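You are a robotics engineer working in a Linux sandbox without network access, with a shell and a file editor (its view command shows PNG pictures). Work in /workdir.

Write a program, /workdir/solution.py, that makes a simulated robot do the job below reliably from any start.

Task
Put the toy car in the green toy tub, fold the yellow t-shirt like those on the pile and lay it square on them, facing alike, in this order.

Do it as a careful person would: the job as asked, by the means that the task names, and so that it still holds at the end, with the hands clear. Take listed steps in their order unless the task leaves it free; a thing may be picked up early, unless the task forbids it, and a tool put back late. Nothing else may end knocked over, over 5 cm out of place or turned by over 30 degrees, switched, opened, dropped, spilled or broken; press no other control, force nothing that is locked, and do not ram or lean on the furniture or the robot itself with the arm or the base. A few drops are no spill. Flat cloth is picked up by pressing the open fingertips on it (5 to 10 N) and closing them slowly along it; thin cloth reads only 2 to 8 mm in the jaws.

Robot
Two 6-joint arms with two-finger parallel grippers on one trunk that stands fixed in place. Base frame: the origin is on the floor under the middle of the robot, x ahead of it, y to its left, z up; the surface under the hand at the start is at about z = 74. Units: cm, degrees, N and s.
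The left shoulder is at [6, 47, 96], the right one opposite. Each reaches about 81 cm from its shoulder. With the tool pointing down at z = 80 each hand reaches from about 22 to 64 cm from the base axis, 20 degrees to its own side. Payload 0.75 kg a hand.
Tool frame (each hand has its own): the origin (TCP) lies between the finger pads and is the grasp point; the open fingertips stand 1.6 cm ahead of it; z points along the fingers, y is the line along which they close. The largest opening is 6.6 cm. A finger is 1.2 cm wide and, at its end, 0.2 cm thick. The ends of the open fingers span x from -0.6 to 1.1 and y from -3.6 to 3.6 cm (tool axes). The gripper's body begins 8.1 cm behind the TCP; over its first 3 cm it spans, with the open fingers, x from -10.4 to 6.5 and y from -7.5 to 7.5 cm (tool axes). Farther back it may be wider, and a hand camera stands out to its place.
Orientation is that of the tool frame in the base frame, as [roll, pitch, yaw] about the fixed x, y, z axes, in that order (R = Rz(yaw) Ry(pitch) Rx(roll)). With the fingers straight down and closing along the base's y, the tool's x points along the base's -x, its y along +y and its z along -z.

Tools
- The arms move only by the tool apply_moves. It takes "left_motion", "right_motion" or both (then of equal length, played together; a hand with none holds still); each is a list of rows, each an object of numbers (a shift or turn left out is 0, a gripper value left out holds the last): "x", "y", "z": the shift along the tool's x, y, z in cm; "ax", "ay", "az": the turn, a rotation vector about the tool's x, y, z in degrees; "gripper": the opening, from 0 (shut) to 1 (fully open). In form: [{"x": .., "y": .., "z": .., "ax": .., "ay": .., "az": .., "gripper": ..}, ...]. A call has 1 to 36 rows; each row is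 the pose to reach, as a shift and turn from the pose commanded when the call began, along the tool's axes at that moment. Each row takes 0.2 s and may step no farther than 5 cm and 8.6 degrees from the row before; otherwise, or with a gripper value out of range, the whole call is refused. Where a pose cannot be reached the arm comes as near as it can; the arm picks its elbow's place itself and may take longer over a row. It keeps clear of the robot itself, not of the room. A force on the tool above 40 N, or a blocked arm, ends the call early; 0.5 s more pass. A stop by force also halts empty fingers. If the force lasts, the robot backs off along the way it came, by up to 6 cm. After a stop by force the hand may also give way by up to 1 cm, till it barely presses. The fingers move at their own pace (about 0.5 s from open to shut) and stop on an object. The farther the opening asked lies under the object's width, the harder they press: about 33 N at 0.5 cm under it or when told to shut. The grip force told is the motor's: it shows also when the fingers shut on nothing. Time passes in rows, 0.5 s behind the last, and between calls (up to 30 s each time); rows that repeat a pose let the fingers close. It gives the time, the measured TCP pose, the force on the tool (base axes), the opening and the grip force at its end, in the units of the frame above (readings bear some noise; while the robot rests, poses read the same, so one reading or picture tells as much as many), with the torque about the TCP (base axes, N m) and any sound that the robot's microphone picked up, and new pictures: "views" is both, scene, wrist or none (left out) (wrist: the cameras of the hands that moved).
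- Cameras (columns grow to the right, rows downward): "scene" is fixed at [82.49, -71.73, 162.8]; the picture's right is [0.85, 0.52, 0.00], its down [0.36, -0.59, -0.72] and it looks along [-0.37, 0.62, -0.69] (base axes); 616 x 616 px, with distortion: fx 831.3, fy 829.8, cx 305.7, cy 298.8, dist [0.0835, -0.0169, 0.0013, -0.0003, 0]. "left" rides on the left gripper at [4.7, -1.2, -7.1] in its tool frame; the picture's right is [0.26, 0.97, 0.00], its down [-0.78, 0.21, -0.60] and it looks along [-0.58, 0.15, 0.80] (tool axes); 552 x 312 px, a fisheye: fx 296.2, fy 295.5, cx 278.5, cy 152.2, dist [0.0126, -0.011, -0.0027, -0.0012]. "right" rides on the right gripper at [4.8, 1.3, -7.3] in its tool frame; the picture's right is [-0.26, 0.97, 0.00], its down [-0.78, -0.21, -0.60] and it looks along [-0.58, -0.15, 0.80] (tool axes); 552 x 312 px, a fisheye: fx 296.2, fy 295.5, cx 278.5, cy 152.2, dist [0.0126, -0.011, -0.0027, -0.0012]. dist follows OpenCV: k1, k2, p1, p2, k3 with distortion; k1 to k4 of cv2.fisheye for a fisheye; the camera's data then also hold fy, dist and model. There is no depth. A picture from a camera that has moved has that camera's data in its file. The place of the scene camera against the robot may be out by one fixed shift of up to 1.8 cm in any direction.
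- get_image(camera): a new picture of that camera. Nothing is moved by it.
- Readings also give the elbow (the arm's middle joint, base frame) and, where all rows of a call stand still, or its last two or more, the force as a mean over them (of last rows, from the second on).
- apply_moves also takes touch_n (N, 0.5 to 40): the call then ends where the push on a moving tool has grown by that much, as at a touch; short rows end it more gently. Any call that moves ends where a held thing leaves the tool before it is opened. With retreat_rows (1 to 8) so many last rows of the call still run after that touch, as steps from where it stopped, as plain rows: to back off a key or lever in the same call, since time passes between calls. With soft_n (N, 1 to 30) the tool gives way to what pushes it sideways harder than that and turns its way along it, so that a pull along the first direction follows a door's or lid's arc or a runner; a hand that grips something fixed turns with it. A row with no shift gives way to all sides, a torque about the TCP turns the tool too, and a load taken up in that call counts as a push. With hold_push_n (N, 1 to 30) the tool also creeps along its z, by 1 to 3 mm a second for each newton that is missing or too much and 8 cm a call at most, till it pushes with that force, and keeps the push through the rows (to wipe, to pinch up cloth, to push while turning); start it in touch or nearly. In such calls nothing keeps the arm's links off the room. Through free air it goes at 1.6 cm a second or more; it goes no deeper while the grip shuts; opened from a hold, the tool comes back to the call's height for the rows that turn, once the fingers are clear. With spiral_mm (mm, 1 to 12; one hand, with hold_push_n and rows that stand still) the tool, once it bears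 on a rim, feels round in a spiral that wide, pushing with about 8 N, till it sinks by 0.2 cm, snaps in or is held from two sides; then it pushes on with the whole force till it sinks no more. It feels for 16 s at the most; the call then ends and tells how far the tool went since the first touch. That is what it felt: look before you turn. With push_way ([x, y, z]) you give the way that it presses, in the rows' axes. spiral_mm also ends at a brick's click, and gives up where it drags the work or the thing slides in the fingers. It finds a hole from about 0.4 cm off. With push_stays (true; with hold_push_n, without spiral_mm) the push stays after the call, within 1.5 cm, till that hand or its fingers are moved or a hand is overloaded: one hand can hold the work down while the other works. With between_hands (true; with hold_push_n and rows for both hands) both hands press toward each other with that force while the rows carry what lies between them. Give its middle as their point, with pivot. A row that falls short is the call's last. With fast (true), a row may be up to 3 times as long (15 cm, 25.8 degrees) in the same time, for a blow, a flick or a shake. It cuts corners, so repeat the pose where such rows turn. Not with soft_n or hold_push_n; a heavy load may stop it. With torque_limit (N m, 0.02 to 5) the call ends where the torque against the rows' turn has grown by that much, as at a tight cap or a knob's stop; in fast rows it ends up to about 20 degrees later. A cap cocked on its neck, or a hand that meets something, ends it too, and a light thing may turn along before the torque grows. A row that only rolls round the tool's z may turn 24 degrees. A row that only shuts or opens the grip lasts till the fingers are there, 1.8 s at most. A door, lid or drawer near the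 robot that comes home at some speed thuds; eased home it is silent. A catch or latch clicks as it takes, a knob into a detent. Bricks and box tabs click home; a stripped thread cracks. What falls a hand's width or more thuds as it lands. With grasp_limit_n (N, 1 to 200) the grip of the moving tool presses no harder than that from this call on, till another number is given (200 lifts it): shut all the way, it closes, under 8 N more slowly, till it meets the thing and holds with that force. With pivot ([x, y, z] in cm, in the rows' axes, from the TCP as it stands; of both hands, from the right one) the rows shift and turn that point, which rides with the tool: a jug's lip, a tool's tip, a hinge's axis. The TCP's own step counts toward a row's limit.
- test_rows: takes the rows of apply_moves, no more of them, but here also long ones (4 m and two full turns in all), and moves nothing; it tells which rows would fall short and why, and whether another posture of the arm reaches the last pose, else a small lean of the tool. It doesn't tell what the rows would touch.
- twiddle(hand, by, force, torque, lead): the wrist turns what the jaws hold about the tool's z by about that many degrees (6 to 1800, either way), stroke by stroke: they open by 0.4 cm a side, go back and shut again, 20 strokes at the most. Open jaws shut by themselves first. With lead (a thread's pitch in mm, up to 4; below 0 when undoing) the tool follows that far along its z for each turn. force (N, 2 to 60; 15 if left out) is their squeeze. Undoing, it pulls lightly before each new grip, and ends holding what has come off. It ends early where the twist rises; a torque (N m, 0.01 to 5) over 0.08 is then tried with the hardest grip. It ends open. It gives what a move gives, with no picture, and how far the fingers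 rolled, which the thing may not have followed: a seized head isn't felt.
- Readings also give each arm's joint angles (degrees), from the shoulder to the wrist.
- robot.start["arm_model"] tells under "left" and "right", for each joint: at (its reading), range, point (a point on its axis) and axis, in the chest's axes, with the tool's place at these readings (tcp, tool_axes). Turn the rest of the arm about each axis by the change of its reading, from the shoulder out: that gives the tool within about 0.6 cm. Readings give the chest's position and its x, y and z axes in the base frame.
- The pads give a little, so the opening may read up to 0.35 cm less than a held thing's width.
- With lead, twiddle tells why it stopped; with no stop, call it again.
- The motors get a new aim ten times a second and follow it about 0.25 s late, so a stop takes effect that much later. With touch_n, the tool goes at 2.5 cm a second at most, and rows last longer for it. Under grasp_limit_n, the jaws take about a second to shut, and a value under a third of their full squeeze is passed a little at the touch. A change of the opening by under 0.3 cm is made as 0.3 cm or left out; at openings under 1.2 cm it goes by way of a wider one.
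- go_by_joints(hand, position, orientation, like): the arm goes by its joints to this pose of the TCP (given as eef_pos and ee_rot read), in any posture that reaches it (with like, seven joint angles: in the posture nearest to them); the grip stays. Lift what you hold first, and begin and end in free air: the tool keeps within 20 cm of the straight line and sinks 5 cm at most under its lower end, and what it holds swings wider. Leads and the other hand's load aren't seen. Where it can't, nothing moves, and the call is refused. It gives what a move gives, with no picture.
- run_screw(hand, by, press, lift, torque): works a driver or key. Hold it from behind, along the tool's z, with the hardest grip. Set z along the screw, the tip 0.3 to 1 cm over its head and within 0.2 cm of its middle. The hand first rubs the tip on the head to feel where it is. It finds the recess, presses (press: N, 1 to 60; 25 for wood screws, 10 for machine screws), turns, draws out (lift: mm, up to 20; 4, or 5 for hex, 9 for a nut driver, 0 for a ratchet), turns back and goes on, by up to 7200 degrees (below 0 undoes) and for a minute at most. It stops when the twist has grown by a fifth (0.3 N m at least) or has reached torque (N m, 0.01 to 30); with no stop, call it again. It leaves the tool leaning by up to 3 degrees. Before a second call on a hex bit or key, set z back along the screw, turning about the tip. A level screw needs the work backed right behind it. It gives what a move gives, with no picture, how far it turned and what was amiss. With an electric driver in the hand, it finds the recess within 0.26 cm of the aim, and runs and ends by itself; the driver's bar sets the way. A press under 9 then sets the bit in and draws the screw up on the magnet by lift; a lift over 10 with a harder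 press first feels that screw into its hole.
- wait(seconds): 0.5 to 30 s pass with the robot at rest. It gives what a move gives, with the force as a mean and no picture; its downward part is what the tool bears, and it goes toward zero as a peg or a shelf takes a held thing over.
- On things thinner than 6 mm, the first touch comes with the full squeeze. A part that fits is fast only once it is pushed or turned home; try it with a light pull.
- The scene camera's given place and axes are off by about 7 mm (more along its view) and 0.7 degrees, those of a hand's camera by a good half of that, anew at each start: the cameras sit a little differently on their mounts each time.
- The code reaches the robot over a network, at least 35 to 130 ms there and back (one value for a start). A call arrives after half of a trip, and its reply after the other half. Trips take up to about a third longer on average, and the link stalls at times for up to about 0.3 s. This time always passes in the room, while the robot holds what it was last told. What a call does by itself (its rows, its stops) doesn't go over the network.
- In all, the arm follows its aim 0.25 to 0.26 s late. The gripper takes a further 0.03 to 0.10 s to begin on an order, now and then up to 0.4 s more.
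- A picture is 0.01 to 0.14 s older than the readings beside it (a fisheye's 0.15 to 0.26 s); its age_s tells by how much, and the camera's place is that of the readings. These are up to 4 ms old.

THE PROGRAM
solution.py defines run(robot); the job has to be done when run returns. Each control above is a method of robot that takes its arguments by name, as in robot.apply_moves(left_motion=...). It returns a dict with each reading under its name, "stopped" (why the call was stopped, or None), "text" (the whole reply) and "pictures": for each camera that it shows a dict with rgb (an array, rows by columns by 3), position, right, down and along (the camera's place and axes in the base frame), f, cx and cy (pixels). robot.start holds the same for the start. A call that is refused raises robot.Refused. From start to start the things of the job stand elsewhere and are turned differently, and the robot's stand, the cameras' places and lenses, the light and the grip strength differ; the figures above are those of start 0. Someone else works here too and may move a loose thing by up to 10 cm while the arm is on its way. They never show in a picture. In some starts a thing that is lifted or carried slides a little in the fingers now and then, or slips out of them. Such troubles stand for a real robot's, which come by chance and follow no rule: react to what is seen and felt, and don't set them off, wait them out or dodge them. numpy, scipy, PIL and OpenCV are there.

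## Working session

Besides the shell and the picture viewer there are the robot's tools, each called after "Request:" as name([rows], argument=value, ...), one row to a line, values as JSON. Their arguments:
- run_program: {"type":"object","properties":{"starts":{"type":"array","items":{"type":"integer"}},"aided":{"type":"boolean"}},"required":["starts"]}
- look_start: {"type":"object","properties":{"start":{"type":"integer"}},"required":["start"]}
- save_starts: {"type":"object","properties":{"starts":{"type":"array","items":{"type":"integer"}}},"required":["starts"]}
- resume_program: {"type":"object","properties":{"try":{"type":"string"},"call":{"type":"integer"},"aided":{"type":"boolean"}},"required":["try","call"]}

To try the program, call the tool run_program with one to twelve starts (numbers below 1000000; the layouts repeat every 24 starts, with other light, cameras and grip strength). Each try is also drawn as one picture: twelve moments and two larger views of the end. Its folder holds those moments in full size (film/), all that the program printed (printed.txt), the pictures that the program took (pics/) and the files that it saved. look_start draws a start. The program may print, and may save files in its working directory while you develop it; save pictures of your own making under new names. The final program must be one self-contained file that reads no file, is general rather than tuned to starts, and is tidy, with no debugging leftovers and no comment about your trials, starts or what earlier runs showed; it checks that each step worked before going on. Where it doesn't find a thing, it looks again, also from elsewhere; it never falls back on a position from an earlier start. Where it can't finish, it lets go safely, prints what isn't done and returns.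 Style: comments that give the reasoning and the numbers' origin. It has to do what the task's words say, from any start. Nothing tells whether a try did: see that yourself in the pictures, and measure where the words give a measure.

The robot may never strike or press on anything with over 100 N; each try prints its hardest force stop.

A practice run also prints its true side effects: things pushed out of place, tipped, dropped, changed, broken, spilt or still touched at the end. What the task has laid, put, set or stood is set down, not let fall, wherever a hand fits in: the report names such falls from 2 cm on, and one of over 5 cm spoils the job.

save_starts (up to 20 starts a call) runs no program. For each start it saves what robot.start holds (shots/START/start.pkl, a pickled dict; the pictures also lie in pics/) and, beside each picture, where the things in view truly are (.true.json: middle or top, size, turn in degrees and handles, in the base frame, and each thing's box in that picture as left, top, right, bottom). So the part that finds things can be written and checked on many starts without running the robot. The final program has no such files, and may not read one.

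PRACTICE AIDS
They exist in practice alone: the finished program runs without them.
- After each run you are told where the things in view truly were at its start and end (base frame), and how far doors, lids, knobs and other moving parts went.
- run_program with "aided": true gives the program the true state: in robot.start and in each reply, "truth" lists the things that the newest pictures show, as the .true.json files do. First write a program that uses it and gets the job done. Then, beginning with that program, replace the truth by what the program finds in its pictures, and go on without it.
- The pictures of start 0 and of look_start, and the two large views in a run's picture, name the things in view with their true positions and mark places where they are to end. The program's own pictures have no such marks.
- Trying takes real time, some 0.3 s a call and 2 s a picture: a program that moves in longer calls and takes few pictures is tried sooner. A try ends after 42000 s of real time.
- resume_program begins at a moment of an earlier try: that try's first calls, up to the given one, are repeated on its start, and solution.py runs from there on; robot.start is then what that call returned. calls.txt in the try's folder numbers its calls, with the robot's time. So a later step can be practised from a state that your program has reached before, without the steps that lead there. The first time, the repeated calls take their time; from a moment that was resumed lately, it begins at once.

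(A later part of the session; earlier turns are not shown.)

```bash
cd /workdir && for f in dev/x/base.py dev/x/f1.py dev/x/s1.py dev/x/h2.py dev/x2.sh dev/xb.py dev/dry.py dev/fake.py dev/row.py dev/tops.py dev/build.py; do echo "#### $f"; cat $f; done
```

```text
#### dev/x/base.py

# ---------------------------------------------------------------- experiment harness (dev only)
import base64, os
class Proxy:
    def __init__(s, robot, first): s._r, s.start = robot, first
    def __getattr__(s, k): return getattr(s._r, k)
def restore(robot):
    global left, right, scene, job
    take(robot.start); st = pickle.loads(base64.b64decode(STATE)); px = Proxy(robot, st['first'])
    left, right, scene = Arm(px, 'left'), Arm(px, 'right'), SceneCamera(px)
    r = robot.wait(seconds=.5)
    for arm in (left, right): arm.reply = r; arm.aim = arm.reading(); arm.fault = np.array(st['fault'][arm.side], float); arm.grip = min(1, r[arm.side + '_opening'] / 6.5)
    job = ShirtJob(right, scene, Frame(st['shirt'][:2], st['shirt'][2])); job.pile = Frame(st['pile'][:2], st['pile'][2])
    log('RESUME', robot.start.get('time'), r['time']); return r['time'] - .5
def snap(name, point, radius=17, cams=('scene', 'left')):
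    for cam in cams:
        v = {'scene': scene, 'left': left, 'right': right}[cam].picture(); pos, ax = v.camera()
        f = unit(point - pos); rt = unit(np.cross(f, UP)); dn = np.cross(f, rt); u, w = np.meshgrid(*[np.linspace(-radius, radius, 300)] * 2)
        cv2.imwrite('top_%03d_%s.png' % (len(LOG), name), cv2.remap(v.rgb, v.pixels(point + u[..., None] * rt + w[..., None] * dn), None, cv2.INTER_CUBIC)[..., ::-1])
def observer(point, where):
    f = unit(point - where); sight = unit(-left.lens); off = np.degrees(np.arctan2(-sight[0], sight[2]))
    left.travel((np.array(where, float), tool(azimuth(f), np.degrees(np.arccos(-f[2])) - off)), opening=JAWS)
def top(name, frame, z, box=(-6, 30, -18, 18), marks=()):
    v = right.look(frame.at((box[0] + box[1]) / 2, 0, z), frame.yaw, 40 if box[1] < 40 else 50, 5 if box[1] < 40 else 12); dev_top(name, v, frame, box, z, .12, marks)
    t = TRUTH.get('yellow t-shirt'); log('TOP', name, 'top_z', t['top_z'], 'centre', frame.local(t['centre']), t['centre'][2], 'neck', frame.local(t['neck']), t['neck'][2], 'own', np.c_[frame.local(t['own_corners']), np.array(t['own_corners'])[:, 2]].round(1).tolist(), 'corners', frame.local(t['corners']).round(1).tolist()); return v
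MARKS = np.vstack([np.linspace(p, q, 5) for p, q in zip(FOLDED, FOLDED[1:])]) + [11.45, 0]
#### dev/x/f1.py

def fold(a, b, w, to, h, roll, early=1.3, z=3., name='f'):
    s = job.shirt; yaw = s.yaw + 90; start = job.pinch(s.at(a, b), yaw, w, 7); end = s.at(*to, TABLE + z)
    L = np.linalg.norm(end - start); T = np.linspace(0, 1, 17)[1:]
    way = [right.stance(start + (end - start) * t + UP * h * min(1, 1.15 * np.sin(np.pi * t), 1.3 * t * L / h), yaw, roll * min(1, early * t)) for t in T]
    job.lead(way[:6], step=1.5); snap(name, s.at(16, 0, 78), 17, ('scene',)); job.lead(way[6:], step=1.5); job.let_go()
def run(robot):
    restore(robot); s = job.shirt; log('VARIANT', V)
    if V == 0: fold(2.5, 0, 6.6, (36, 0), 4, 60, 5)
    if V == 1: fold(2.6, 6.5, 3.5, (37, 6.5), 10, 45); 
    if V == 2:
        fold(2.6, 6.5, 3.5, (12, 6.5), 3, 55); fold(2.6, -6.5, 3.5, (14, -6.5), 3, 55); top('cuff', s, 75.5, (-3, 45, -24, 24))
    top('end', s, 75.5, (-3, 45, -24, 24)); snap('end', s.at(28, 0, 76), 17, ('scene',))
#### dev/x/s1.py

def run(robot):
    restore(robot); packet, pile = job.shirt, job.pile; log('VARIANT', V); observer(np.array([45, -50, 82.]), np.array([30, -2, 95.]))
    start = job.pinch(packet.at(10, 9.4 - 2.3, TABLE + 1.5), packet.yaw, 6.6, 7); L = packet.local(start); T = TABLE
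    if V == 0:
        way = [(packet.at(10, L[1], T + 3), packet.yaw, 0), (packet.at(10, 3, T + 8), packet.yaw, 30), (packet.at(9, -5, T + 10), packet.yaw, 55), (packet.at(6, -15, T + 11), packet.yaw, 55),
               (pile.at(3, 16, T + 12), pile.yaw, 55), (pile.at(0, 8, T + 11), pile.yaw, 55), (pile.at(0, 0, T + 9), pile.yaw, 55), (pile.at(0, -6.5, T + 6.5), pile.yaw, 55)]
    else:
        way = [(packet.at(10, L[1], T + 3), packet.yaw, 0), (packet.at(10, 3, T + 12), packet.yaw, 0), (packet.at(8, -5, T + 21), packet.yaw, 0), (pile.at(6, 24, T + 24), pile.yaw, 0),
               (pile.at(0, 13, T + 23), pile.yaw, 10), (pile.at(0, 6, T + 16), pile.yaw, 30), (pile.at(0, -1, T + 10), pile.yaw, 50), (pile.at(0, -6.5, T + 6.5), pile.yaw, 55)]
    way = [right.stance(*w) for w in way]
    for i, j in ((0, 3), (3, 4), (4, 6), (6, 8)): job.lead(way[i:j], step=1.5); snap('w', way[j - 1][0] * [1, 1, 0] + [0, 6, 81], 17, ('scene',))
    right.stay(3, opening=4); tip, axes = right.goal(); right.move((tip - 5 * axes[:, 2], axes), (tip - 5 * axes[:, 2] + 4 * UP, axes), step=1.5)
    top('end', pile.moved(-11.45, 0), 80, marks=MARKS); snap('end', pile.at(0, 0, 80), 16, ('scene',))
#### dev/x/h2.py

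def scoop(packet, tilt, depth, opening):
    axes = tool(packet.yaw + 90, 0, -tilt); low = -np.sign(axes[2, 1]) * axes[:, 1] * opening / 2
    at = lambda a, z: (packet.at(a, 0, TABLE + z) - low, axes)
    right.travel(at(-2.5, 4), opening=opening); right.move(at(-2.5, 1.2), step=2, rest=1)
    fix = right.shortfall(at(-2.5, 1.2)[0]) * [1, 1, 0]
    right.move((at(-2.5, 1.2)[0] + fix, axes), rest=4, **right.pushing(2)); z0 = right.pose()[0][2]
    right.move((np.append(right.goal()[0][:2], z0 + .9), axes), step=.4, rest=1); log('LIFTED', right.pose()[0][2] - z0)
    right.move((right.goal()[0] + (depth + 2.5) * packet.ahead, axes), step=1); log('SLID', right.pose()[0][2] - z0)
    snap('sc', packet.at(3, 0, 77), 12, ('scene',))
    tip = right.pose()[0]; right.stay(3, opening=0, grasp_limit_n=30)
    return tip
def hang_over(packet, pile, a0, k):
    yaw = packet.yaw + 90
    way = [(right.goal()[0] + 2 * UP, right.goal()[1])] + [right.stance(packet.at(a, 0, TABLE + z), yaw, r) for a, z, r in ((a0 + 3, 10, -20 * k), (a0 + 7, 19, 0), (a0 + 8, 27, 0))]
    job.lead(way); hang = way[-1][0]
    topz = TABLE + 4.2; over, turn = pile.at(13, 0, topz + 23), wrap(pile.yaw - packet.yaw) - 180
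    way = [right.stance(hang + (over - hang) * t, yaw + turn * t) for t in np.linspace(0, 1, 13)[1:]]
    job.lead(way[:6], turn=6); snap('hang', way[5][0] - 11 * UP, 16, ('left',)); job.lead(way[6:], turn=6)
    return yaw + turn, topz
def run(robot):
    restore(robot); packet, pile = job.shirt, job.pile; log('VARIANT', V); observer(np.array([45, -50, 88.]), np.array([42, 0, 97.]))
    start = job.pinch(packet.at(2.3, 0, TABLE + 1.5), packet.yaw + 90, 6.6, 7) if V == 0 else scoop(packet, 50, 4, 5.5)
    yaw, topz = hang_over(packet, pile, packet.local(start)[0], V > 0)
    end = -11.45 + (-.5, 3.5)[V]; T = np.linspace(0, 1, 9)
    way = [right.stance(pile.at(13 + (end - 13) * t, 0, topz + 1.8 + 17.5 * (1 - t) ** 1.2), yaw, (30, 45)[V] * t) for t in T]
    job.lead(way[:5], step=1.5); snap('lay', pile.at(0, 0, 84), 16, ('left',)); job.lead(way[5:], step=1.5); snap('laid', pile.at(0, 0, 80), 16, ('scene',))
    if V == 0: job.lead([right.stance(pile.at(end + 3.5, 0, topz + 1.5), yaw, 30)], step=1)
    right.stay(3, opening=(4.5, 3, 3)[V]); tip, axes = right.goal(); right.move((tip - 5 * axes[:, 2], axes), (tip - 5 * axes[:, 2] + 4 * UP, axes), step=1.5)
    top('end', pile.moved(-11.45, 0), 80, marks=MARKS); snap('end', pile.at(0, 0, 80), 16, ('left',))
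#### dev/x2.sh
#!/bin/bash
# x2.sh exp variant stage(strip|packet|"x,y,yaw")
cd /workdir; case $3 in strip) S="(24.6,-26.9,1.)";; packet) S="(39.05,-26.4,2.5)";; *) S="($3)";; esac
V=$2 python3 dev/xb.py $1.py 2 "$S" "(37,-67.9,-5)" && python3 dev/dry.py 2
#### dev/xb.py
"""xb.py exp.py start 'shirt x,y,yaw' 'pile x,y,yaw' [run] : builds an experiment for resume_program"""
import sys,glob,pickle,base64,re,numpy as np,os
exp,start=sys.argv[1],int(sys.argv[2]); run=sys.argv[5] if len(sys.argv)>5 else '011'
first=pickle.load(open(f'/workdir/shots/{start}/start.pkl','rb'))
first={k:v for k,v in first.items() if k!='pictures'}|{'pictures':{c:{'position':list(map(float,p['position']))} for c,p in first['pictures'].items()}}
log=open(f'/workdir/runs/{run}_start{start}/log.txt').read()
fault=[float(x) for x in re.search(r'CALIB \[[^\]]*\] \[([^\]]*)\]',log).group(1).split()]
st=dict(first=first,fault=dict(right=fault,left=[0]*15),shirt=eval(sys.argv[3]),pile=eval(sys.argv[4]))
import os; V=os.environ.get('V','0')
src=''.join(open(f).read() for f in sorted(glob.glob('/workdir/dev/src/*.py')))+'\nV = '+V+'\nSTATE = %r\n'%base64.b64encode(pickle.dumps(st,2))+open('/workdir/dev/x/base.py').read()+open('/workdir/dev/x/'+exp).read()
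compile(src,'s','exec'); open('/workdir/solution.py','w').write(src)
#### dev/dry.py
import sys; sys.path.insert(0,'/workdir/dev'); import os; os.makedirs('/tmp/fk',exist_ok=True); os.chdir('/tmp/fk')
from fake import *
src=open('/workdir/solution.py').read()
g={}; exec(compile(src,'/workdir/solution.py','exec'),g); f=Fake(int(sys.argv[1]),g); f.arms={h:g['Arm'](f,h) for h in('left','right')}; f.start['time']=0; f.wait=lambda seconds: dict(f.s,time=1.); g['TRUTH']['yellow t-shirt']=dict(top_z=0,centre=[0,0,0],neck=[0,0,0],own_corners=[[0,0,0]],corners=[[0,0,0]]); g['run'](f); print('dry',round(f.t))
#### dev/fake.py
"""kinematic stand-in with flat drawings of the things: checks that the program runs and its rows are legal"""
import pickle,sys,json,os,numpy as np,cv2
from scipy.spatial.transform import Rotation as Rot
PILES={3:(44.7,-66.3,18),5:(50.6,-63.3,18),10:(46.7,-67,-5),11:(48.4,-73.4,27),12:(40,-51.6,-21),16:(41.4,-64.3,-5),22:(49.7,-69.2,13),2:(37,-67.7,-6),8:(37.1,-62.3,0),9:(43.1,-59.9,-13),0:(47.9,-66.8,-19),23:(42.2,-67.8,-21),13:(41.8,-63.9,15)}
class Fake:
    class Refused(Exception): pass
    def __init__(s,n,G):
        s.G=G; s.start=pickle.load(open(f'/workdir/shots/{n}/start.pkl','rb')); T={}
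        for c in('scene','left','right'):
            for t in json.load(open(f'/workdir/shots/{n}/pics/000_{c}.true.json'))['things']: T[t['name']]=t
        F=G['Frame']; t=T['yellow t-shirt']; c=np.array(t['own_corners'])[:,:2]; o=(c[0]+c[1])/2; s.shirt=F(o,G['azimuth'](np.array(t['neck'][:2])-o))
        s.car=F(T['toy car']['centre'],T['toy car']['yaw']); s.tub=F(T['green toy tub']['centre'],T['green toy tub']['yaw']); p=PILES.get(n,(48,-67,10)); s.pile=F(p,p[2])
        s.s=dict(s.start); s.t=0; s.stage=0; s.rel={}; s.cams=s.start['pictures']; s.rays={}; s.held=None
        for h in('left','right'):
            p,R=s.pose(h); c=s.cams[h]; s.rel[h]=(R.inv().apply(c['position']-p),R.inv().apply([c['right'],c['down'],c['along']]))
        s.start=dict(s.start,pictures={c:s.get_image(c)['pictures'][c] for c in s.cams})
    def pose(s,h): return np.array(s.s[h+'_eef_pos']),Rot.from_euler('xyz',s.s[h+'_ee_rot'],degrees=True)
    def apply_moves(s,**k):
        for h in('left','right'):
            rows=k.get(h+'_motion')
            if not rows: continue
            assert len(rows)<=36; n=len(rows)
            p0,R0=s.pose(h); d0=np.zeros(3);r0=Rot.identity(); was=s.s[h+'_opening']; tips=[]
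            for r in rows:
                d=np.array([r.get(a,0) for a in'xyz']); q=Rot.from_rotvec(np.radians([r.get(a,0) for a in('ax','ay','az')]))
                assert np.linalg.norm(d-d0)<=5 and np.degrees((r0.inv()*q).magnitude())<=8.6,(d,d0); d0,r0=d,q
                assert 0<=r['gripper']<=1; s.s[h+'_opening']=max(.3 if h=='right' else 2.5,r['gripper']*6.6); s.s[h+'_grasp_force']=30.*(r['gripper']==0)
                tips.append((p0+R0.apply(d)+(R0*q).apply([0,0,1.6]),(R0*q).as_matrix()))
            bad=[i for i,t in enumerate(tips) if not s.arms[h].reaches(*t,59.6)]
            if bad: print('  !! reach',h,round(s.t),bad,np.round(tips[bad[0]][0]),np.round(s.arms[h].posture(*tips[bad[0]])[0]))
            s.s[h+'_eef_pos']=list(p0+R0.apply(d0)); s.s[h+'_ee_rot']=list((R0*r0).as_euler('xyz',degrees=True)); F=s.G['Frame']; tip=tips[-1][0]
            if 'hold_push_n' in k and was>6 and s.s[h+'_opening']>6 and tip[2]<76: s.shirt=F(s.shirt.origin+R0.apply(d0)[:2],s.shirt.yaw)
            if h=='left' and was==2.5 and s.s[h+'_opening']>3: s.car=F(tip,s.tub.yaw)
            if h=='right' and was==.3 and s.s[h+'_opening']>2:
                s.stage+=1
                if s.stage==5: s.shirt=s.shirt.moved(s.shirt.local(tip)[0]-39+21.7,0)
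                if s.stage==6: s.shirt=s.pile.moved(-11,0)
        s.t+=.2*n+.6; s.s.update(time=round(s.t,1),stopped=None,text=''); return dict(s.s)
    def get_image(s,camera):
        G=s.G; c=dict(s.cams[camera])
        if camera!='scene':
            p,R=s.pose(camera); c['position']=p+R.apply(s.rel[camera][0]); c['right'],c['down'],c['along']=R.apply(s.rel[camera][1])
        class O: fault=np.zeros(6)
        v=G['View'](c,O,np.eye(6)); im=np.zeros_like(c['rgb']); im[:]=(170,135,92); S=G['SHIRT']; rect=lambda l,w:np.array([(-l,-w),(l,-w),(l,w),(-l,w),(-l,-w)])/2
        shape=[S,S,np.vstack([[(0,0),(0,-9),(43,-9)],S[6:]]),np.vstack([[(0,0),(0,-9),(43,-9)],S[6:]]),np.vstack([[(0,0),(0,-9),(43,-9)],S[6:14],[(43,9),(0,9),(0,0)]]),G['FOLDED']+[11.45,0]][min(s.stage,5)]
        for fr,ch,z,col in((s.pile,G['FOLDED'],77.7,(65,85,120)),(s.shirt,shape,74.3 if s.stage<6 else 79.2,(180,140,48)),(s.tub,rect(15,10),78.3,(80,125,30)),(s.car,rect(8.8,2.8),76.7,(130,45,38))):
            pts=np.vstack([np.linspace(fr.at(*a,z),fr.at(*b,z),30) for a,b in zip(ch,ch[1:])]); uv=v.pixels(pts); uv=uv[uv[:,0]>-999]
            if len(uv)>3: cv2.fillPoly(im,[np.round(uv*16).astype(np.int32)],col,cv2.LINE_AA,4)
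        if camera!='scene':
            for f in([(178,120),(186,140),(165,312),(0,312),(0,215)],[(360,72),(552,105),(552,312),(455,312),(362,100)]):
                f=np.array(f,np.int32)
                if camera=='left': f[:,0]=552-f[:,0]
                cv2.fillPoly(im,[f],(48,44,42))
        c['rgb']=im; return dict(stopped=None,text='',pictures={camera:c})
if __name__=='__main__':
    os.makedirs('/tmp/fk',exist_ok=True); os.chdir('/tmp/fk'); src=open('/workdir/solution.py').read()
    for n in sys.argv[1:]:
        g={}; exec(compile(src,'/workdir/solution.py','exec'),g); f=Fake(int(n),g); f.arms={h:g['Arm'](f,h) for h in('left','right')}; g['run'](f); print(n,'t',round(f.t),'stage',f.stage)
#### dev/row.py
import sys,cv2,glob,numpy as np,os
# row.py height cols run1 run2 ... : all top_*.png of these runs, a new row per run
h,cols=int(sys.argv[1]),int(sys.argv[2]); rows=[]; only=os.environ.get('N','').split(',') if os.environ.get('N') else None
for r in sys.argv[3:]:
  for d in sorted(glob.glob(f'/workdir/runs/{r}*' if '_' not in r else f'/workdir/runs/{r}')):
    ims=[]
    for f in sorted(glob.glob(d+'/top_*.png')):
        if only and os.path.basename(f)[8:-4] not in only: continue
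        im=cv2.imread(f); im=cv2.resize(im,(h,h),interpolation=cv2.INTER_AREA); t=os.path.basename(d).replace('start','')+' '+os.path.basename(f)[4:-4]
        cv2.putText(im,t,(2,12),0,.42,(255,255,255),3); cv2.putText(im,t,(2,12),0,.42,(0,0,200),1); ims.append(im)
    while len(ims)%cols and not os.environ.get('F'): ims.append(np.zeros((h,h,3),np.uint8))
    rows+=ims
while len(rows)%cols: rows.append(np.zeros((h,h,3),np.uint8))
cv2.imwrite('/workdir/dev/s.jpg',np.vstack([np.hstack(rows[i:i+cols]) for i in range(0,len(rows),cols)]),[1,88])
#### dev/tops.py
import sys,cv2,glob,numpy as np,os
# usage: tops.py run names(comma) height [starts]
run,names,h=sys.argv[1],sys.argv[2].split(','),int(sys.argv[3]); rows=[]
dirs=[f'/workdir/runs/{run}_start{s}' for s in sys.argv[4:]] or sorted(glob.glob(f'/workdir/runs/{run}_start*'),key=lambda d:int(d.split('start')[-1]))
for d in dirs:
    ims=[]
    for f in sorted(glob.glob(d+'/top_*.png')):
        n=os.path.basename(f)[8:-4]
        if n in names:
            im=cv2.imread(f); s=h/im.shape[0]; im=cv2.resize(im,None,fx=s,fy=s,interpolation=cv2.INTER_AREA if s<1 else cv2.INTER_CUBIC)[:h]
            t=d.split('start')[-1]+' '+os.path.basename(f)[4:-4]; cv2.putText(im,t,(2,12),0,.42,(255,255,255),3); cv2.putText(im,t,(2,12),0,.42,(0,0,200),1); ims.append(im)
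    if ims: rows.append(np.hstack(ims))
W=max(r.shape[1] for r in rows); per=max(1,int(os.environ.get('W',1500))//W)
rows=[cv2.copyMakeBorder(r,0,0,0,W-r.shape[1],0) for r in rows]
while len(rows)%per: rows.append(np.zeros_like(rows[0]))
cv2.imwrite('/workdir/dev/s.jpg',np.vstack([np.hstack(rows[i:i+per]) for i in range(0,len(rows),per)]),[1,88])
#### dev/build.py
import glob,sys,re
final='final' in sys.argv
fs=sorted(glob.glob('/workdir/dev/src/*.py')); out=''
for f in fs:
    if final and f.endswith('z_dev.py'): continue
    out+=open(f).read()
if final: out=''.join(l for l in out.splitlines(True) if not l.rstrip().endswith('#DEV')); out=out.rstrip()+'\n'
open('/workdir/solution.py' if 'tmp' not in sys.argv else '/tmp/sol.py','w').write(out)
```

View /workdir/start0/pics/000_scene.png

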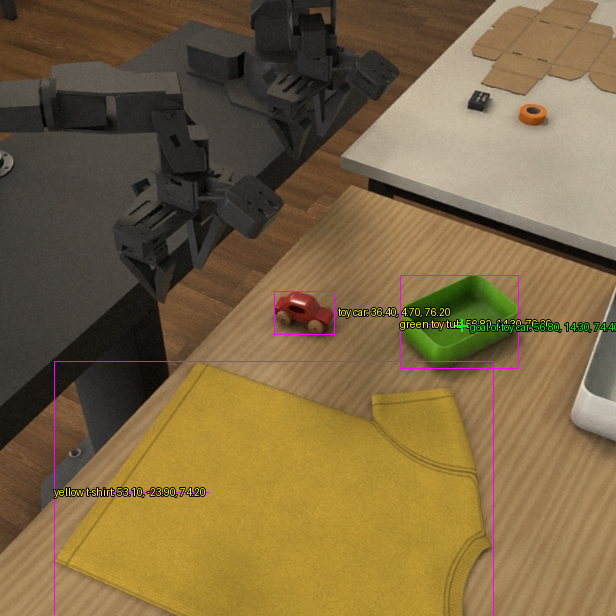

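```bash
cd /workdir && ls runs && python3 dev/row.py 250 6 015 018 022 023 && cat runs/022_start2/log.txt | tail -30
```

```text
003_start3
004_start3
005_start22
006_start16
006_start22
006_start3
007_start10
007_start22
007_start3
007_start5
008_start11
008_start13
008_start16
008_start2
008_start3
008_start8
009_start0
009_start11
009_start13
009_start16
009_start2
009_start22
009_start23
009_start3
009_start8
009_start9
010_start11
010_start13
010_start16
010_start2
010_start23
010_start3
010_start8
010_start9
011_start10
011_start11
011_start12
011_start14
011_start2
011_start3
011_start5
011_start8
012_start2
013_start2
014_start2
015_start2
016_start2
017_start2
018_start2
019_start2
020_start2
021_start2
022_start2
023_start2
RESUME 199.0 200.2
VARIANT 0
1 observer<run l 203.4 [30. -2. 95.] err [ 0.2  0.6 -0.6] F [-4.7, 6.5, 1.3] op 6.59 0.1  
2 set_on<pinch r 206.6 [ 55.8 -19.1  79.9] err [-0.1  0.4  1.1] F [-17.3, -9.4, 0.1] op 6.59 0.1  
3 set_on<pinch r 207.8 [ 55.8 -19.1  76.2] err [0.4 0.7 1.4] F [1.5, 1.4, 4.4] op 6.59 0.1  
4 set_on<pinch r 210.5 [ 55.4 -19.8  76.2] err [ 0.4  0.7 -1.3] F [-9.3, -3.3, 8.5] op 6.59 0.1  
5 pinch<run r 213.5 [ 55.4 -19.8  74.1] err [0.9 0.5 0.7] F [-6.2, -3.6, 9.9] op 0.78 22.5  
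6 pinch<run r 214.8 [ 55.4 -19.8  76.3] err [ 0.4  0.2 -1.2] F [15.1, 7.8, -2.7] op 0.78 21.3  
PINCH off [ 0.51 -0.2  -0.68] 0.78 21.3
7 lead<run r 217.8 [ 55.2 -30.6  84.5] err [ 0.4  0.2 -0.3] F [0.5, -0.4, 1.4] op 0.7 19.4  
9 lead<run r 220.0 [ 52.5 -40.6  85.5] err [ 0.2  0.7 -1.4] F [11.4, -2.0, -5.8] op 0.7 18.4  
11 lead<run r 224.2 [ 38.5 -59.1  85.7] err [ 0.2  0.8 -1.1] F [-5.9, 6.9, 2.8] op 0.7 19.0  
13 lead<run r 227.3 [ 37.3 -73.6  81.2] err [ 0.7  1.5 -1.5] F [-6.5, 12.0, 5.9] op 0.73 19.8  
15 run<<module> r 229.8 [ 37.3 -73.6  81.2] err [ 0.9  1.8 -0.9] F [-3.7, 6.9, 5.8] op 3.94 0.1  
16 run<<module> r 231.8 [ 37.  -77.7  88. ] err [ 0.1  1.  -3.1] F [-1.1, -0.6, -5.6] op 4.02 0.1  
17 look<top r 234.7 [ 34.4 -64.7 109.7] err [-0.  -0.3 -1.9] F [9.5, -4.4, 4.7] op 6.59 0.0  
TOP end top_z 82.2 centre [12.34  2.49] 79.7 neck [22.23  2.95] 78.7 own [[21.8, 6.1, 77.1], [15.5, -1.8, 78.3], [15.9, 4.8, 80.3], [15.8, 1.4, 80.6]] corners [[2.5, -4.8], [19.5, -6.7], [23.0, 10.9], [8.0, 11.5]]
```

View /workdir/dev/s.jpg

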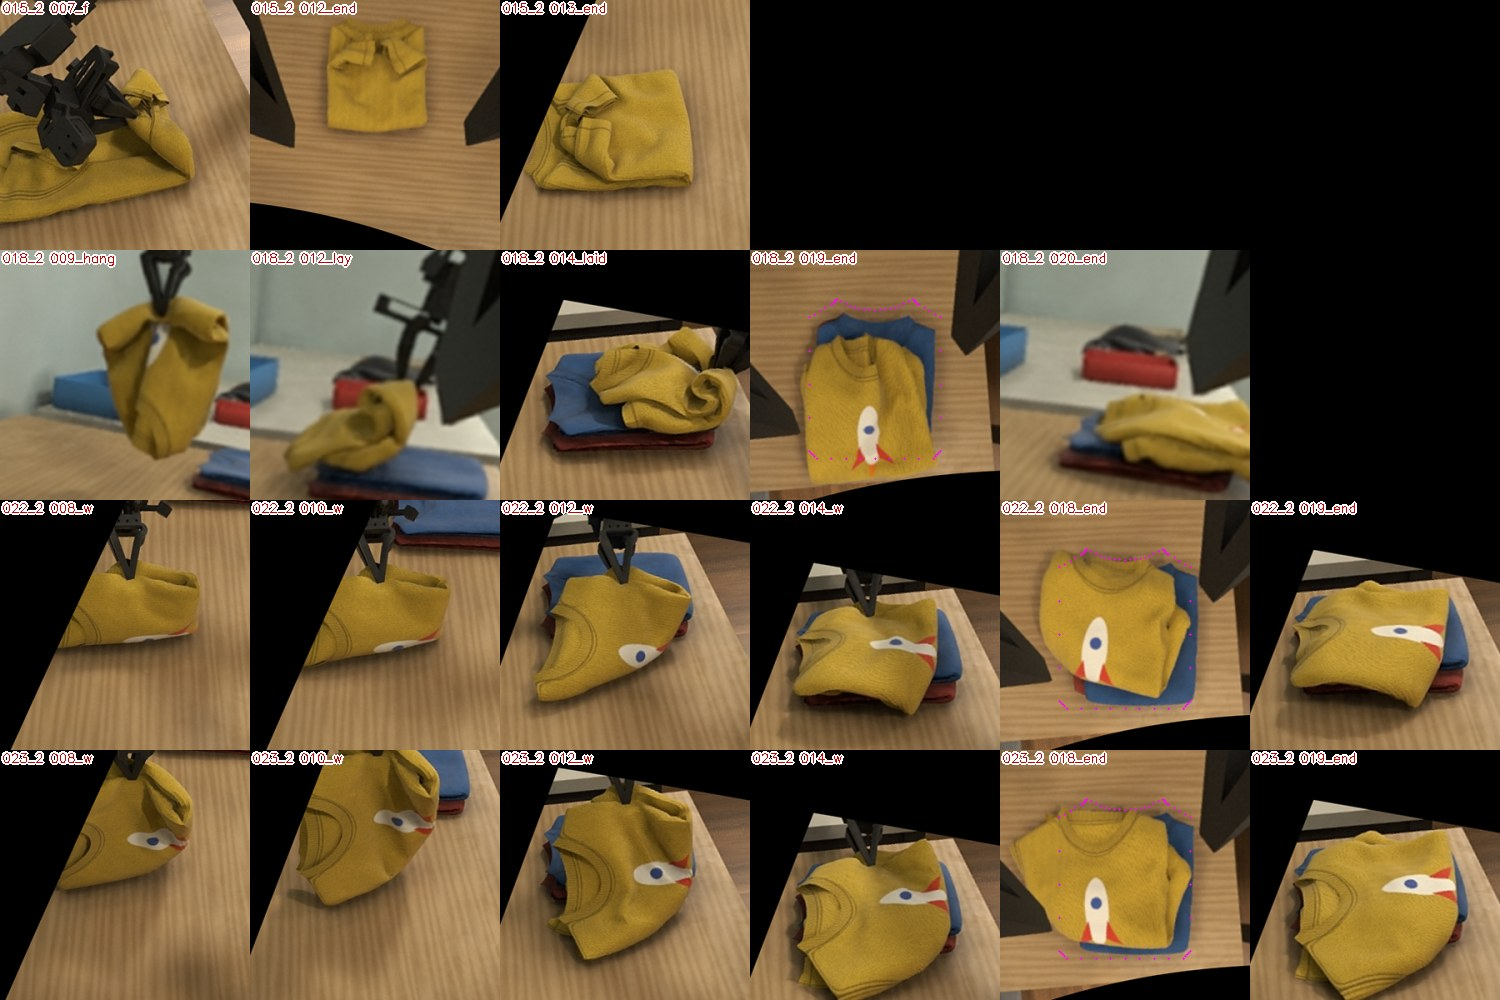

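```bash
cd /workdir && W=1800 python3 dev/tops.py 011 corner-1,side-1,corner1,side1 220 2 5 8 10 11 12 && for s in 2 5 8 10 11 12; do echo "== $s"; grep -E "PARAMS|PROFILE|STRIP|PINCH" runs/011_start$s/log.txt | cut -c1-420; done
```

```text
== 2
PARAMS {'ca': 3.0, 'ch': 3.0, 'df': 4, 'hw': 3.5, 'hd': 0.84, 'hh': 9.69, 'hr': 30, 'comb': 4, 'fm': 1.5, 'fw': 3.5, 'ff': 9, 'x0': 16.18, 'x1': 1.0, 'pw': 2.0, 'lr': 45, ('cb', -1): 6.51, ('da', -1): -0.8, ('bf', -1): 10.0, ('hk', -1): 0.51, ('cb', 1): 7.7, ('da', 1): -0.0, ('bf', 1): 9.61, ('hk', 1): 0.43}
PINCH off [0.05 0.1  0.13] 0.32 32.8
PINCH off [ 0.22 -0.08  0.24] 0.3 33.1
PROFILE -1 [9.7, 9.9, 10.1, 9.8, 9.4, 9.2, 9.1, 8.9, 9.0, 9.3]
PINCH off [ 0.17 -0.09  0.11] 0.3 32.8
PINCH off [0.33 0.39 0.61] 0.32 33.2
PROFILE 1 [9.7, 9.7, 9.7, 9.7, 9.8, 9.8, 9.8, 9.7, 9.8, 9.7]
STRIP neck 42.46 width [19.5, 19.6, 19.6, 19.4, 19.2, 19.1, 19.0, 18.8, 18.8, 18.6]
PINCH off [ 0.07 -0.01  0.14] 0.32 33.0
PINCH off [ 0.29  0.13 -1.17] 0.22 32.9
== 5
PARAMS {'ca': 3.0, 'ch': 3.0, 'df': 7, 'hw': 4.5, 'hd': 1.29, 'hh': 8.9, 'hr': 30, 'comb': 4, 'fm': 1.5, 'fw': 3.5, 'ff': 9, 'x0': 16.32, 'x1': 1.0, 'pw': 2.0, 'lr': 45, ('cb', -1): 7.11, ('da', -1): -2.35, ('bf', -1): 9.88, ('hk', -1): 0.59, ('cb', 1): 6.95, ('da', 1): -0.56, ('bf', 1): 9.61, ('hk', 1): 0.44}
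PINCH off [0.12 0.16 0.39] 0.29 22.1
PINCH off [0.56 0.23 0.85] 0.35 24.2
PROFILE -1 [15.2, 15.3, 14.9, 13.4, 12.0, 11.2, 10.6, 10.0, 9.6, 9.1]
PINCH off [0.06 0.1  0.38] 0.35 23.8
PINCH off [0.21 0.42 0.73] 0.37 23.2
PROFILE 1 [10.4, 10.3, 9.9, 9.6, 8.7, 7.9, 8.8, 9.1, 9.2, 9.0]
STRIP neck 40.67 width [26.8, 26.1, 24.3, 22.4, 21.1, 19.2, 19.2, 19.2, 18.7, 17.9]
PINCH off [-0.05 -0.08  0.38] 0.33 21.9
PINCH off [ 0.32  0.18 -0.93] 0.22 24.3
== 8
PARAMS {'ca': 3.0, 'ch': 3.0, 'df': 4, 'hw': 3.5, 'hd': 0.56, 'hh': 10.46, 'hr': 30, 'comb': 0, 'fm': 0.8, 'fw': 5.0, 'ff': 6, 'x0': 16.7, 'x1': 1.0, 'pw': 1.3, 'lr': 20, ('cb', -1): 6.8, ('da', -1): -1.11, ('bf', -1): 9.22, ('hk', -1): 0.43, ('cb', 1): 7.53, ('da', 1): -1.97, ('bf', 1): 9.89, ('hk', 1): 0.62}
PINCH off [-0.    0.16  0.07] 0.35 23.7
PINCH off [0.33 0.09 0.28] 0.35 23.8
PROFILE -1 [9.2, 9.5, 9.8, 9.7, 9.2, 8.9, 8.7, 8.5, 8.5, 8.4]
PINCH off [0.12 0.05 0.2 ] 0.32 23.9
PINCH off [0.11 0.43 0.62] 0.38 23.8
PROFILE 1 [10.7, 10.7, 10.5, 10.4, 10.0, 9.8, 9.7, 9.4, 9.2, 8.8]
STRIP neck 42.07 width [19.9, 20.2, 20.1, 19.9, 19.3, 19.0, 18.6, 18.0, 17.6, 16.8]
PINCH off [0.08 0.12 0.12] 0.35 24.0
PINCH off [ 0.25  0.02 -0.98] 0.66 18.9
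== 10
PARAMS {'ca': 3.0, 'ch': 3.0, 'df': 4, 'hw': 4.5, 'hd': 0.73, 'hh': 9.4, 'hr': 30, 'comb': 4, 'fm': 1.5, 'fw': 5.0, 'ff': 9, 'x0': 13.43, 'x1': 1.0, 'pw': 2.0, 'lr': 20, ('cb', -1): 7.75, ('da', -1): -1.28, ('bf', -1): 9.86, ('hk', -1): 0.53, ('cb', 1): 7.36, ('da', 1): -1.38, ('bf', 1): 9.67, ('hk', 1): 0.45}
PINCH off [0.19 0.16 0.17] 0.21 29.7
PINCH off [0.37 0.2  0.46] 0.34 29.8
PROFILE -1 [10.8, 10.7, 10.3, 10.2, 10.1, 9.5, 9.3, 8.9, 8.7, 8.4]
PINCH off [0.11 0.13 0.16] 0.34 29.7
PINCH off [0.28 0.06 0.2 ] 0.36 30.1
PROFILE 1 [8.2, 8.3, 8.0, 7.9, 7.5, 7.2, 7.1, 8.1, 9.5, 10.2]
STRIP neck 41.11 width [18.4, 18.6, 18.4, 18.4, 17.8, 17.1, 16.5, 17.0, 17.7, 17.8]
PINCH off [0.06 0.17 0.2 ] 0.3 27.2
PINCH off [ 0.21  0.12 -0.63] 0.51 29.9
== 11
PARAMS {'ca': 3.0, 'ch': 3.0, 'df': 4, 'hw': 4.5, 'hd': 1.36, 'hh': 10.21, 'hr': 30, 'comb': 0, 'fm': 1.5, 'fw': 3.5, 'ff': 9, 'x0': 14.13, 'x1': 1.0, 'pw': 1.3, 'lr': 20, ('cb', -1): 7.18, ('da', -1): -0.56, ('bf', -1): 9.27, ('hk', -1): 0.55, ('cb', 1): 7.22, ('da', 1): -1.67, ('bf', 1): 9.45, ('hk', 1): 0.58}
PINCH off [0.02 0.18 0.34] 0.31 33.1
PINCH off [0.31 0.17 0.34] 0.31 32.7
PROFILE -1 [8.8, 9.0, 9.0, 8.7, 8.5, 8.2, 8.0, 8.1, 8.2, 8.2]
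PINCH off [0.12 0.1  0.43] 0.33 33.4
PINCH off [0.25 0.51 0.65] 0.35 32.9
PROFILE 1 [9.5, 10.2, 10.7, 10.6, 10.5, 10.5, 10.1, 10.0, 9.8, 9.5]
STRIP neck 42.26 width [18.2, 19.2, 19.5, 19.3, 19.0, 18.7, 18.3, 18.1, 17.8, 17.5]
PINCH off [ 0.06 -0.07  0.41] 0.31 32.1
PINCH off [ 0.18 -0.01 -0.93] 0.21 33.0
== 12
PARAMS {'ca': 3.0, 'ch': 3.0, 'df': 4, 'hw': 3.5, 'hd': 0.48, 'hh': 10.34, 'hr': 30, 'comb': 4, 'fm': 0.8, 'fw': 3.5, 'ff': 6, 'x0': 15.94, 'x1': 1.0, 'pw': 2.0, 'lr': 45, ('cb', -1): 7.34, ('da', -1): -1.41, ('bf', -1): 10.05, ('hk', -1): 0.45, ('cb', 1): 7.28, ('da', 1): -2.11, ('bf', 1): 9.26, ('hk', 1): 0.47}
PINCH off [0.24 0.25 1.06] 0.33 33.2
PINCH off [0.32 0.25 0.98] 0.34 33.4
PROFILE -1 [12.0, 11.8, 11.5, 10.7, 10.5, 10.1, 9.6, 9.3, 9.2, 9.0]
PINCH off [0.59 0.01 1.77] 0.0 26.0
PINCH off [ 0.04 -0.09  1.43] 0.0 25.3
PINCH off [0.07 0.2  1.79] 0.0 25.9
```

View /workdir/dev/s.jpg

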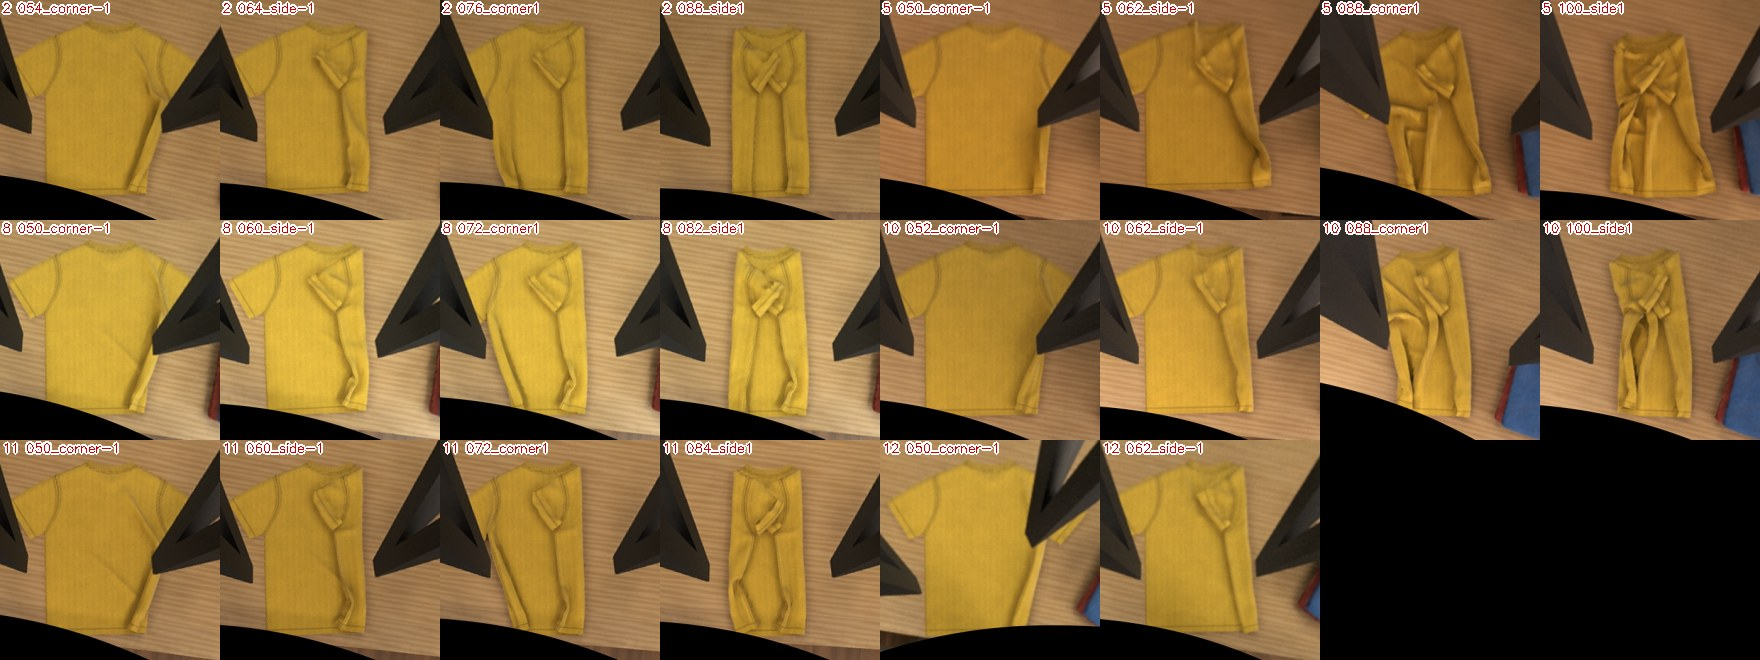

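```bash
cd /workdir && grep -E "CALIB|TRACK|DRAG|slid" runs/011_start12/log.txt | cut -c1-300; tail -32 runs/011_start12/log.txt | cut -c1-200; ls runs/011_start12/pics | tail; for s in 2 3 5 8 10 11 14; do grep -E "CALIB" runs/011_start$s/log.txt | cut -c1-300; done
```

```text
CALIB [0.3 0.4 0.5 0.5 0.7 0.4 0.4 0.4 0.4] [-0.4  0.3 -0.3  2.2  0.8 -0.6  0.4  0.2 -0.6 -0.2 -0.2 -0.   0.  -0.
TRACK [ 24.35 -19.31] 10.28 0.86
TRACK [ 23.23 -19.35] 9.49 0.62
DRAG wanted 4.59 room 6.21
slid [-0.01 -4.64  0.04] [ 23.22 -23.99]
TRACK [ 23.82 -25.78] 18.87 0.34
DRAG wanted -1.1 room 1.04
64 set_on<draw_near r 117.0 [42.5 -9.8 73.9] err [0.  0.2 0.8] F [0.8, 0.3, 2.6] op 6.6 0.0  
65 set_on<draw_near r 119.5 [ 42.5 -10.   73.9] err [0.1 0.3 0.3] F [-0.7, 1.4, 7.3] op 6.6 0.1  
66 draw_near<run r 121.7 [ 42.4 -15.7  73.3] err [0.1 1.3 0.9] F [4.4, 7.8, 8.9] op 6.59 0.2  
67 draw_near<run r 123.1 [ 42.6 -14.4  78.1] err [-0.4 -0.7 -1.4] F [0.6, -1.1, -4.7] op 6.6 0.0  
slid [-0.01 -4.64  0.04] [ 23.22 -23.99]
68 look<look_at r 127.0 [ 27.1 -14.2 110.5] err [-0.2 -0.  -1.1] F [0.2, 0.4, -4.9] op 6.6 0.1  
TRACK [ 23.82 -25.78] 18.87 0.34
  TRUTH yellow t-shirt {'centre': [45.3, -15.5, 74.6], 'corners': [[22.3, -7.3, 74.2], [26.1, -32.3, 74.7], [66.4, -20.9, 75.0], [48.8, 7.1, 74.2]], 'top_z': 76.7, 'own_corners': [[24.5, -28.8, 75.1],
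  TRUTH local neck [43.26 -0.44] own [[-0.3, -3.1], [4.5, 18.0], [34.3, 23.0], [36.3, 1.2]]
DRAG wanted -1.1 room 1.04
70 set_on<pinch r 129.7 [ 22.1 -11.1  77.5] err [ 0.7 -0.1  0.9] F [0.8, 0.8, 3.6] op 3.5 0.1  
71 set_on<pinch r 130.7 [ 22.  -11.1  73.8] err [0.7 0.1 1.3] F [0.8, 0.3, 3.1] op 3.5 0.1  REACH
72 set_on<pinch r 131.5 [ 21.3 -11.1  73.8] err [1.4 0.1 1.3] F [-0.4, 1.4, 3.1] op 3.5 0.1  REACH
73 pinch<turn_corner r 132.6 [ 22.7 -11.   75.1] err [-0.1 -0.  -0.2] F [1.6, -0.4, 3.2] op 0.0 25.9  REACH
74 pinch<turn_corner r 134.0 [ 22.6 -11.1  75. ] err [ 0.  0. -0.] F [1.6, -0.9, 3.5] op 0.0 25.8  
75 pinch<turn_corner r 135.0 [ 22.6 -11.1  76.4] err [-0.3 -0.5 -1.1] F [1.1, 2.4, -4.6] op 0.0 26.0  
PINCH off [0.59 0.01 1.77] 0.0 26.0
76 set_on<pinch r 135.9 [ 22.1 -11.1  77.5] err [-0.3 -0.6 -1.1] F [1.5, -0.2, -5.5] op 3.5 0.0  
77 set_on<pinch r 136.9 [ 22.  -11.1  73.8] err [-0.3 -0.2  1. ] F [-3.5, -5.6, 2.4] op 3.5 0.1  REACH
78 set_on<pinch r 137.7 [ 22.3 -10.9  73.8] err [-0.4 -0.2  0.8] F [-2.2, -3.1, 3.4] op 3.5 0.0  REACH
79 pinch<turn_corner r 138.8 [ 21.9 -11.1  74.6] err [ 0.1 -0.1 -0.1] F [-1.7, -5.6, 3.0] op 0.0 25.2  REACH
80 pinch<turn_corner r 140.2 [ 22.  -11.1  74.6] err [0. 0. 0.] F [-1.5, -4.5, 2.9] op 0.0 25.8  
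81 pinch<turn_corner r 141.2 [ 22.1 -11.2  76.1] err [-0.3 -0.4 -0.9] F [-0.4, -0.3, -4.3] op 0.0 25.3  
PINCH off [ 0.04 -0.09  1.43] 0.0 25.3
82 set_on<pinch r 142.1 [ 22.1 -11.1  77.5] err [-0.3 -0.1 -0.7] F [1.2, 4.6, -5.2] op 3.5 0.1  
83 set_on<pinch r 143.1 [ 22.  -11.1  73.8] err [-0.   0.3  1.2] F [1.1, 1.3, 3.0] op 3.5 0.2  REACH
84 set_on<pinch r 143.8 [ 22.  -11.4  73.8] err [-0.   0.6  1.2] F [1.1, 0.7, 3.8] op 3.5 0.0  REACH
85 pinch<turn_corner r 145.0 [ 22.  -10.8  75.1] err [ 0.1 -0.1 -0.1] F [0.3, 1.2, 2.4] op 0.0 25.6  REACH
86 pinch<turn_corner r 146.4 [ 22.1 -10.8  75. ] err [-0. -0. -0.] F [0.8, 0.2, 2.2] op 0.0 25.7  
87 pinch<turn_corner r 147.3 [ 22.1 -10.9  76.4] err [-0.3 -0.5 -1. ] F [0.4, 3.3, -5.5] op 0.0 25.9  
PINCH off [0.07 0.2  1.79] 0.0 25.9
NOT DONE the hem's corner could not be pinched
045_right.json
045_right.png
058_right.json
058_right.png
061_right.json
061_right.png
078_right.json
078_right.png
087_right.json
087_right.png
CALIB [0.4 0.4 0.4 0.5 0.4 0.5 0.3 0.5 0.4] [-0.2 -0.  -0.5 -0.5 -1.9  0.9  0.   0.1  0.   0.2  0.1 -0.  -0.1  0.2
CALIB [0.4 0.3 0.4 0.3 0.5 0.4 0.5 0.4 0.4] [-0.4  0.1 -0.1  2.1  3.8 -2.3  0.   0.3  0.1 -0.2 -0.4 -0.1 -0.  -0.2
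CALIB [0.2 0.4 0.5 0.4 0.7 0.5 0.5 0.4 0.4] [-0.2 -0.3 -0.1  2.4  1.4  0.6  0.6  0.3 -0.2 -0.5 -0.2 -0.  -0.1  0.1
CALIB [0.8 0.2 0.4 0.4 0.5 0.4 0.4 0.5 0.4] [-0.6 -0.3 -0.1  1.1  0.5  2.2 -0.1 -0.  -0.   0.2 -0.4  0.  -0.   0.1
CALIB [0.5 0.3 0.3 0.4 2.5 0.6 0.6 0.5 0.5] [ 0.4  0.1 -0.1 -1.8  3.   3.   0.2  0.3 -0.5 -0.4 -0.1  0.   0.1 -0.3
CALIB [0.3 0.2 0.4 0.4 0.5 0.4 0.4 0.4 0.4] [ 0.1 -0.  -0.  -2.1 -1.5 -0.7  0.2  0.2 -0.2  0.1 -0.4 -0.  -0.1  0.2
CALIB [0.3 0.3 0.4 0.4 0.4 0.4 0.5 0.4 0.7] [ 0.8  0.1 -0.9 -3.5 -0.5  1.2 -0.  -0.3 -0.1  0.2 -0.3  0.1 -0.   0.
```

```bash
cd /workdir && ls runs/022_start2 runs/022_start2/film runs/022_start2/pics && python3 - <<'E'
import cv2,glob,numpy as np
fs=sorted(glob.glob('/workdir/runs/022_start2/pics/*.png'))
print(fs)
a=cv2.imread([f for f in fs if 'right' in f][-1]); b=cv2.imread([f for f in fs if 'scene' in f][-1]); c=cv2.imread([f for f in fs if 'scene' in f][-2])
a=cv2.resize(a[:,120:432],None,fx=2.5,fy=2.5,interpolation=cv2.INTER_CUBIC)
cv2.imwrite('/workdir/dev/s.jpg',np.hstack([a,cv2.resize(b,(780,780))]))
E
```

```text
runs/022_start2:
calls.txt
film
film.png
log.txt
pics
printed.txt
solution.py
top_008_w.png
top_010_w.png
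top_012_w.png
top_014_w.png
top_018_end.png
top_019_end.png

runs/022_start2/film:
00_199s.png
01_199s.png
02_199s.png
03_210s.png
04_218s.png
05_220s.png
06_220s.png
07_224s.png
08_227s.png
09_235s.png
10_235s.png
11_235s.png

runs/022_start2/pics:
132_scene.json
132_scene.png
142_scene.json
142_scene.png
144_scene.json
144_scene.png
146_scene.json
146_scene.png
148_scene.json
148_scene.png
152_right.json
152_right.png
153_scene.json
153_scene.png
['/workdir/runs/022_start2/pics/132_scene.png', '/workdir/runs/022_start2/pics/142_scene.png', '/workdir/runs/022_start2/pics/144_scene.png', '/workdir/runs/022_start2/pics/146_scene.png', '/workdir/runs/022_start2/pics/148_scene.png', '/workdir/runs/022_start2/pics/152_right.png', '/workdir/runs/022_start2/pics/153_scene.png']
```

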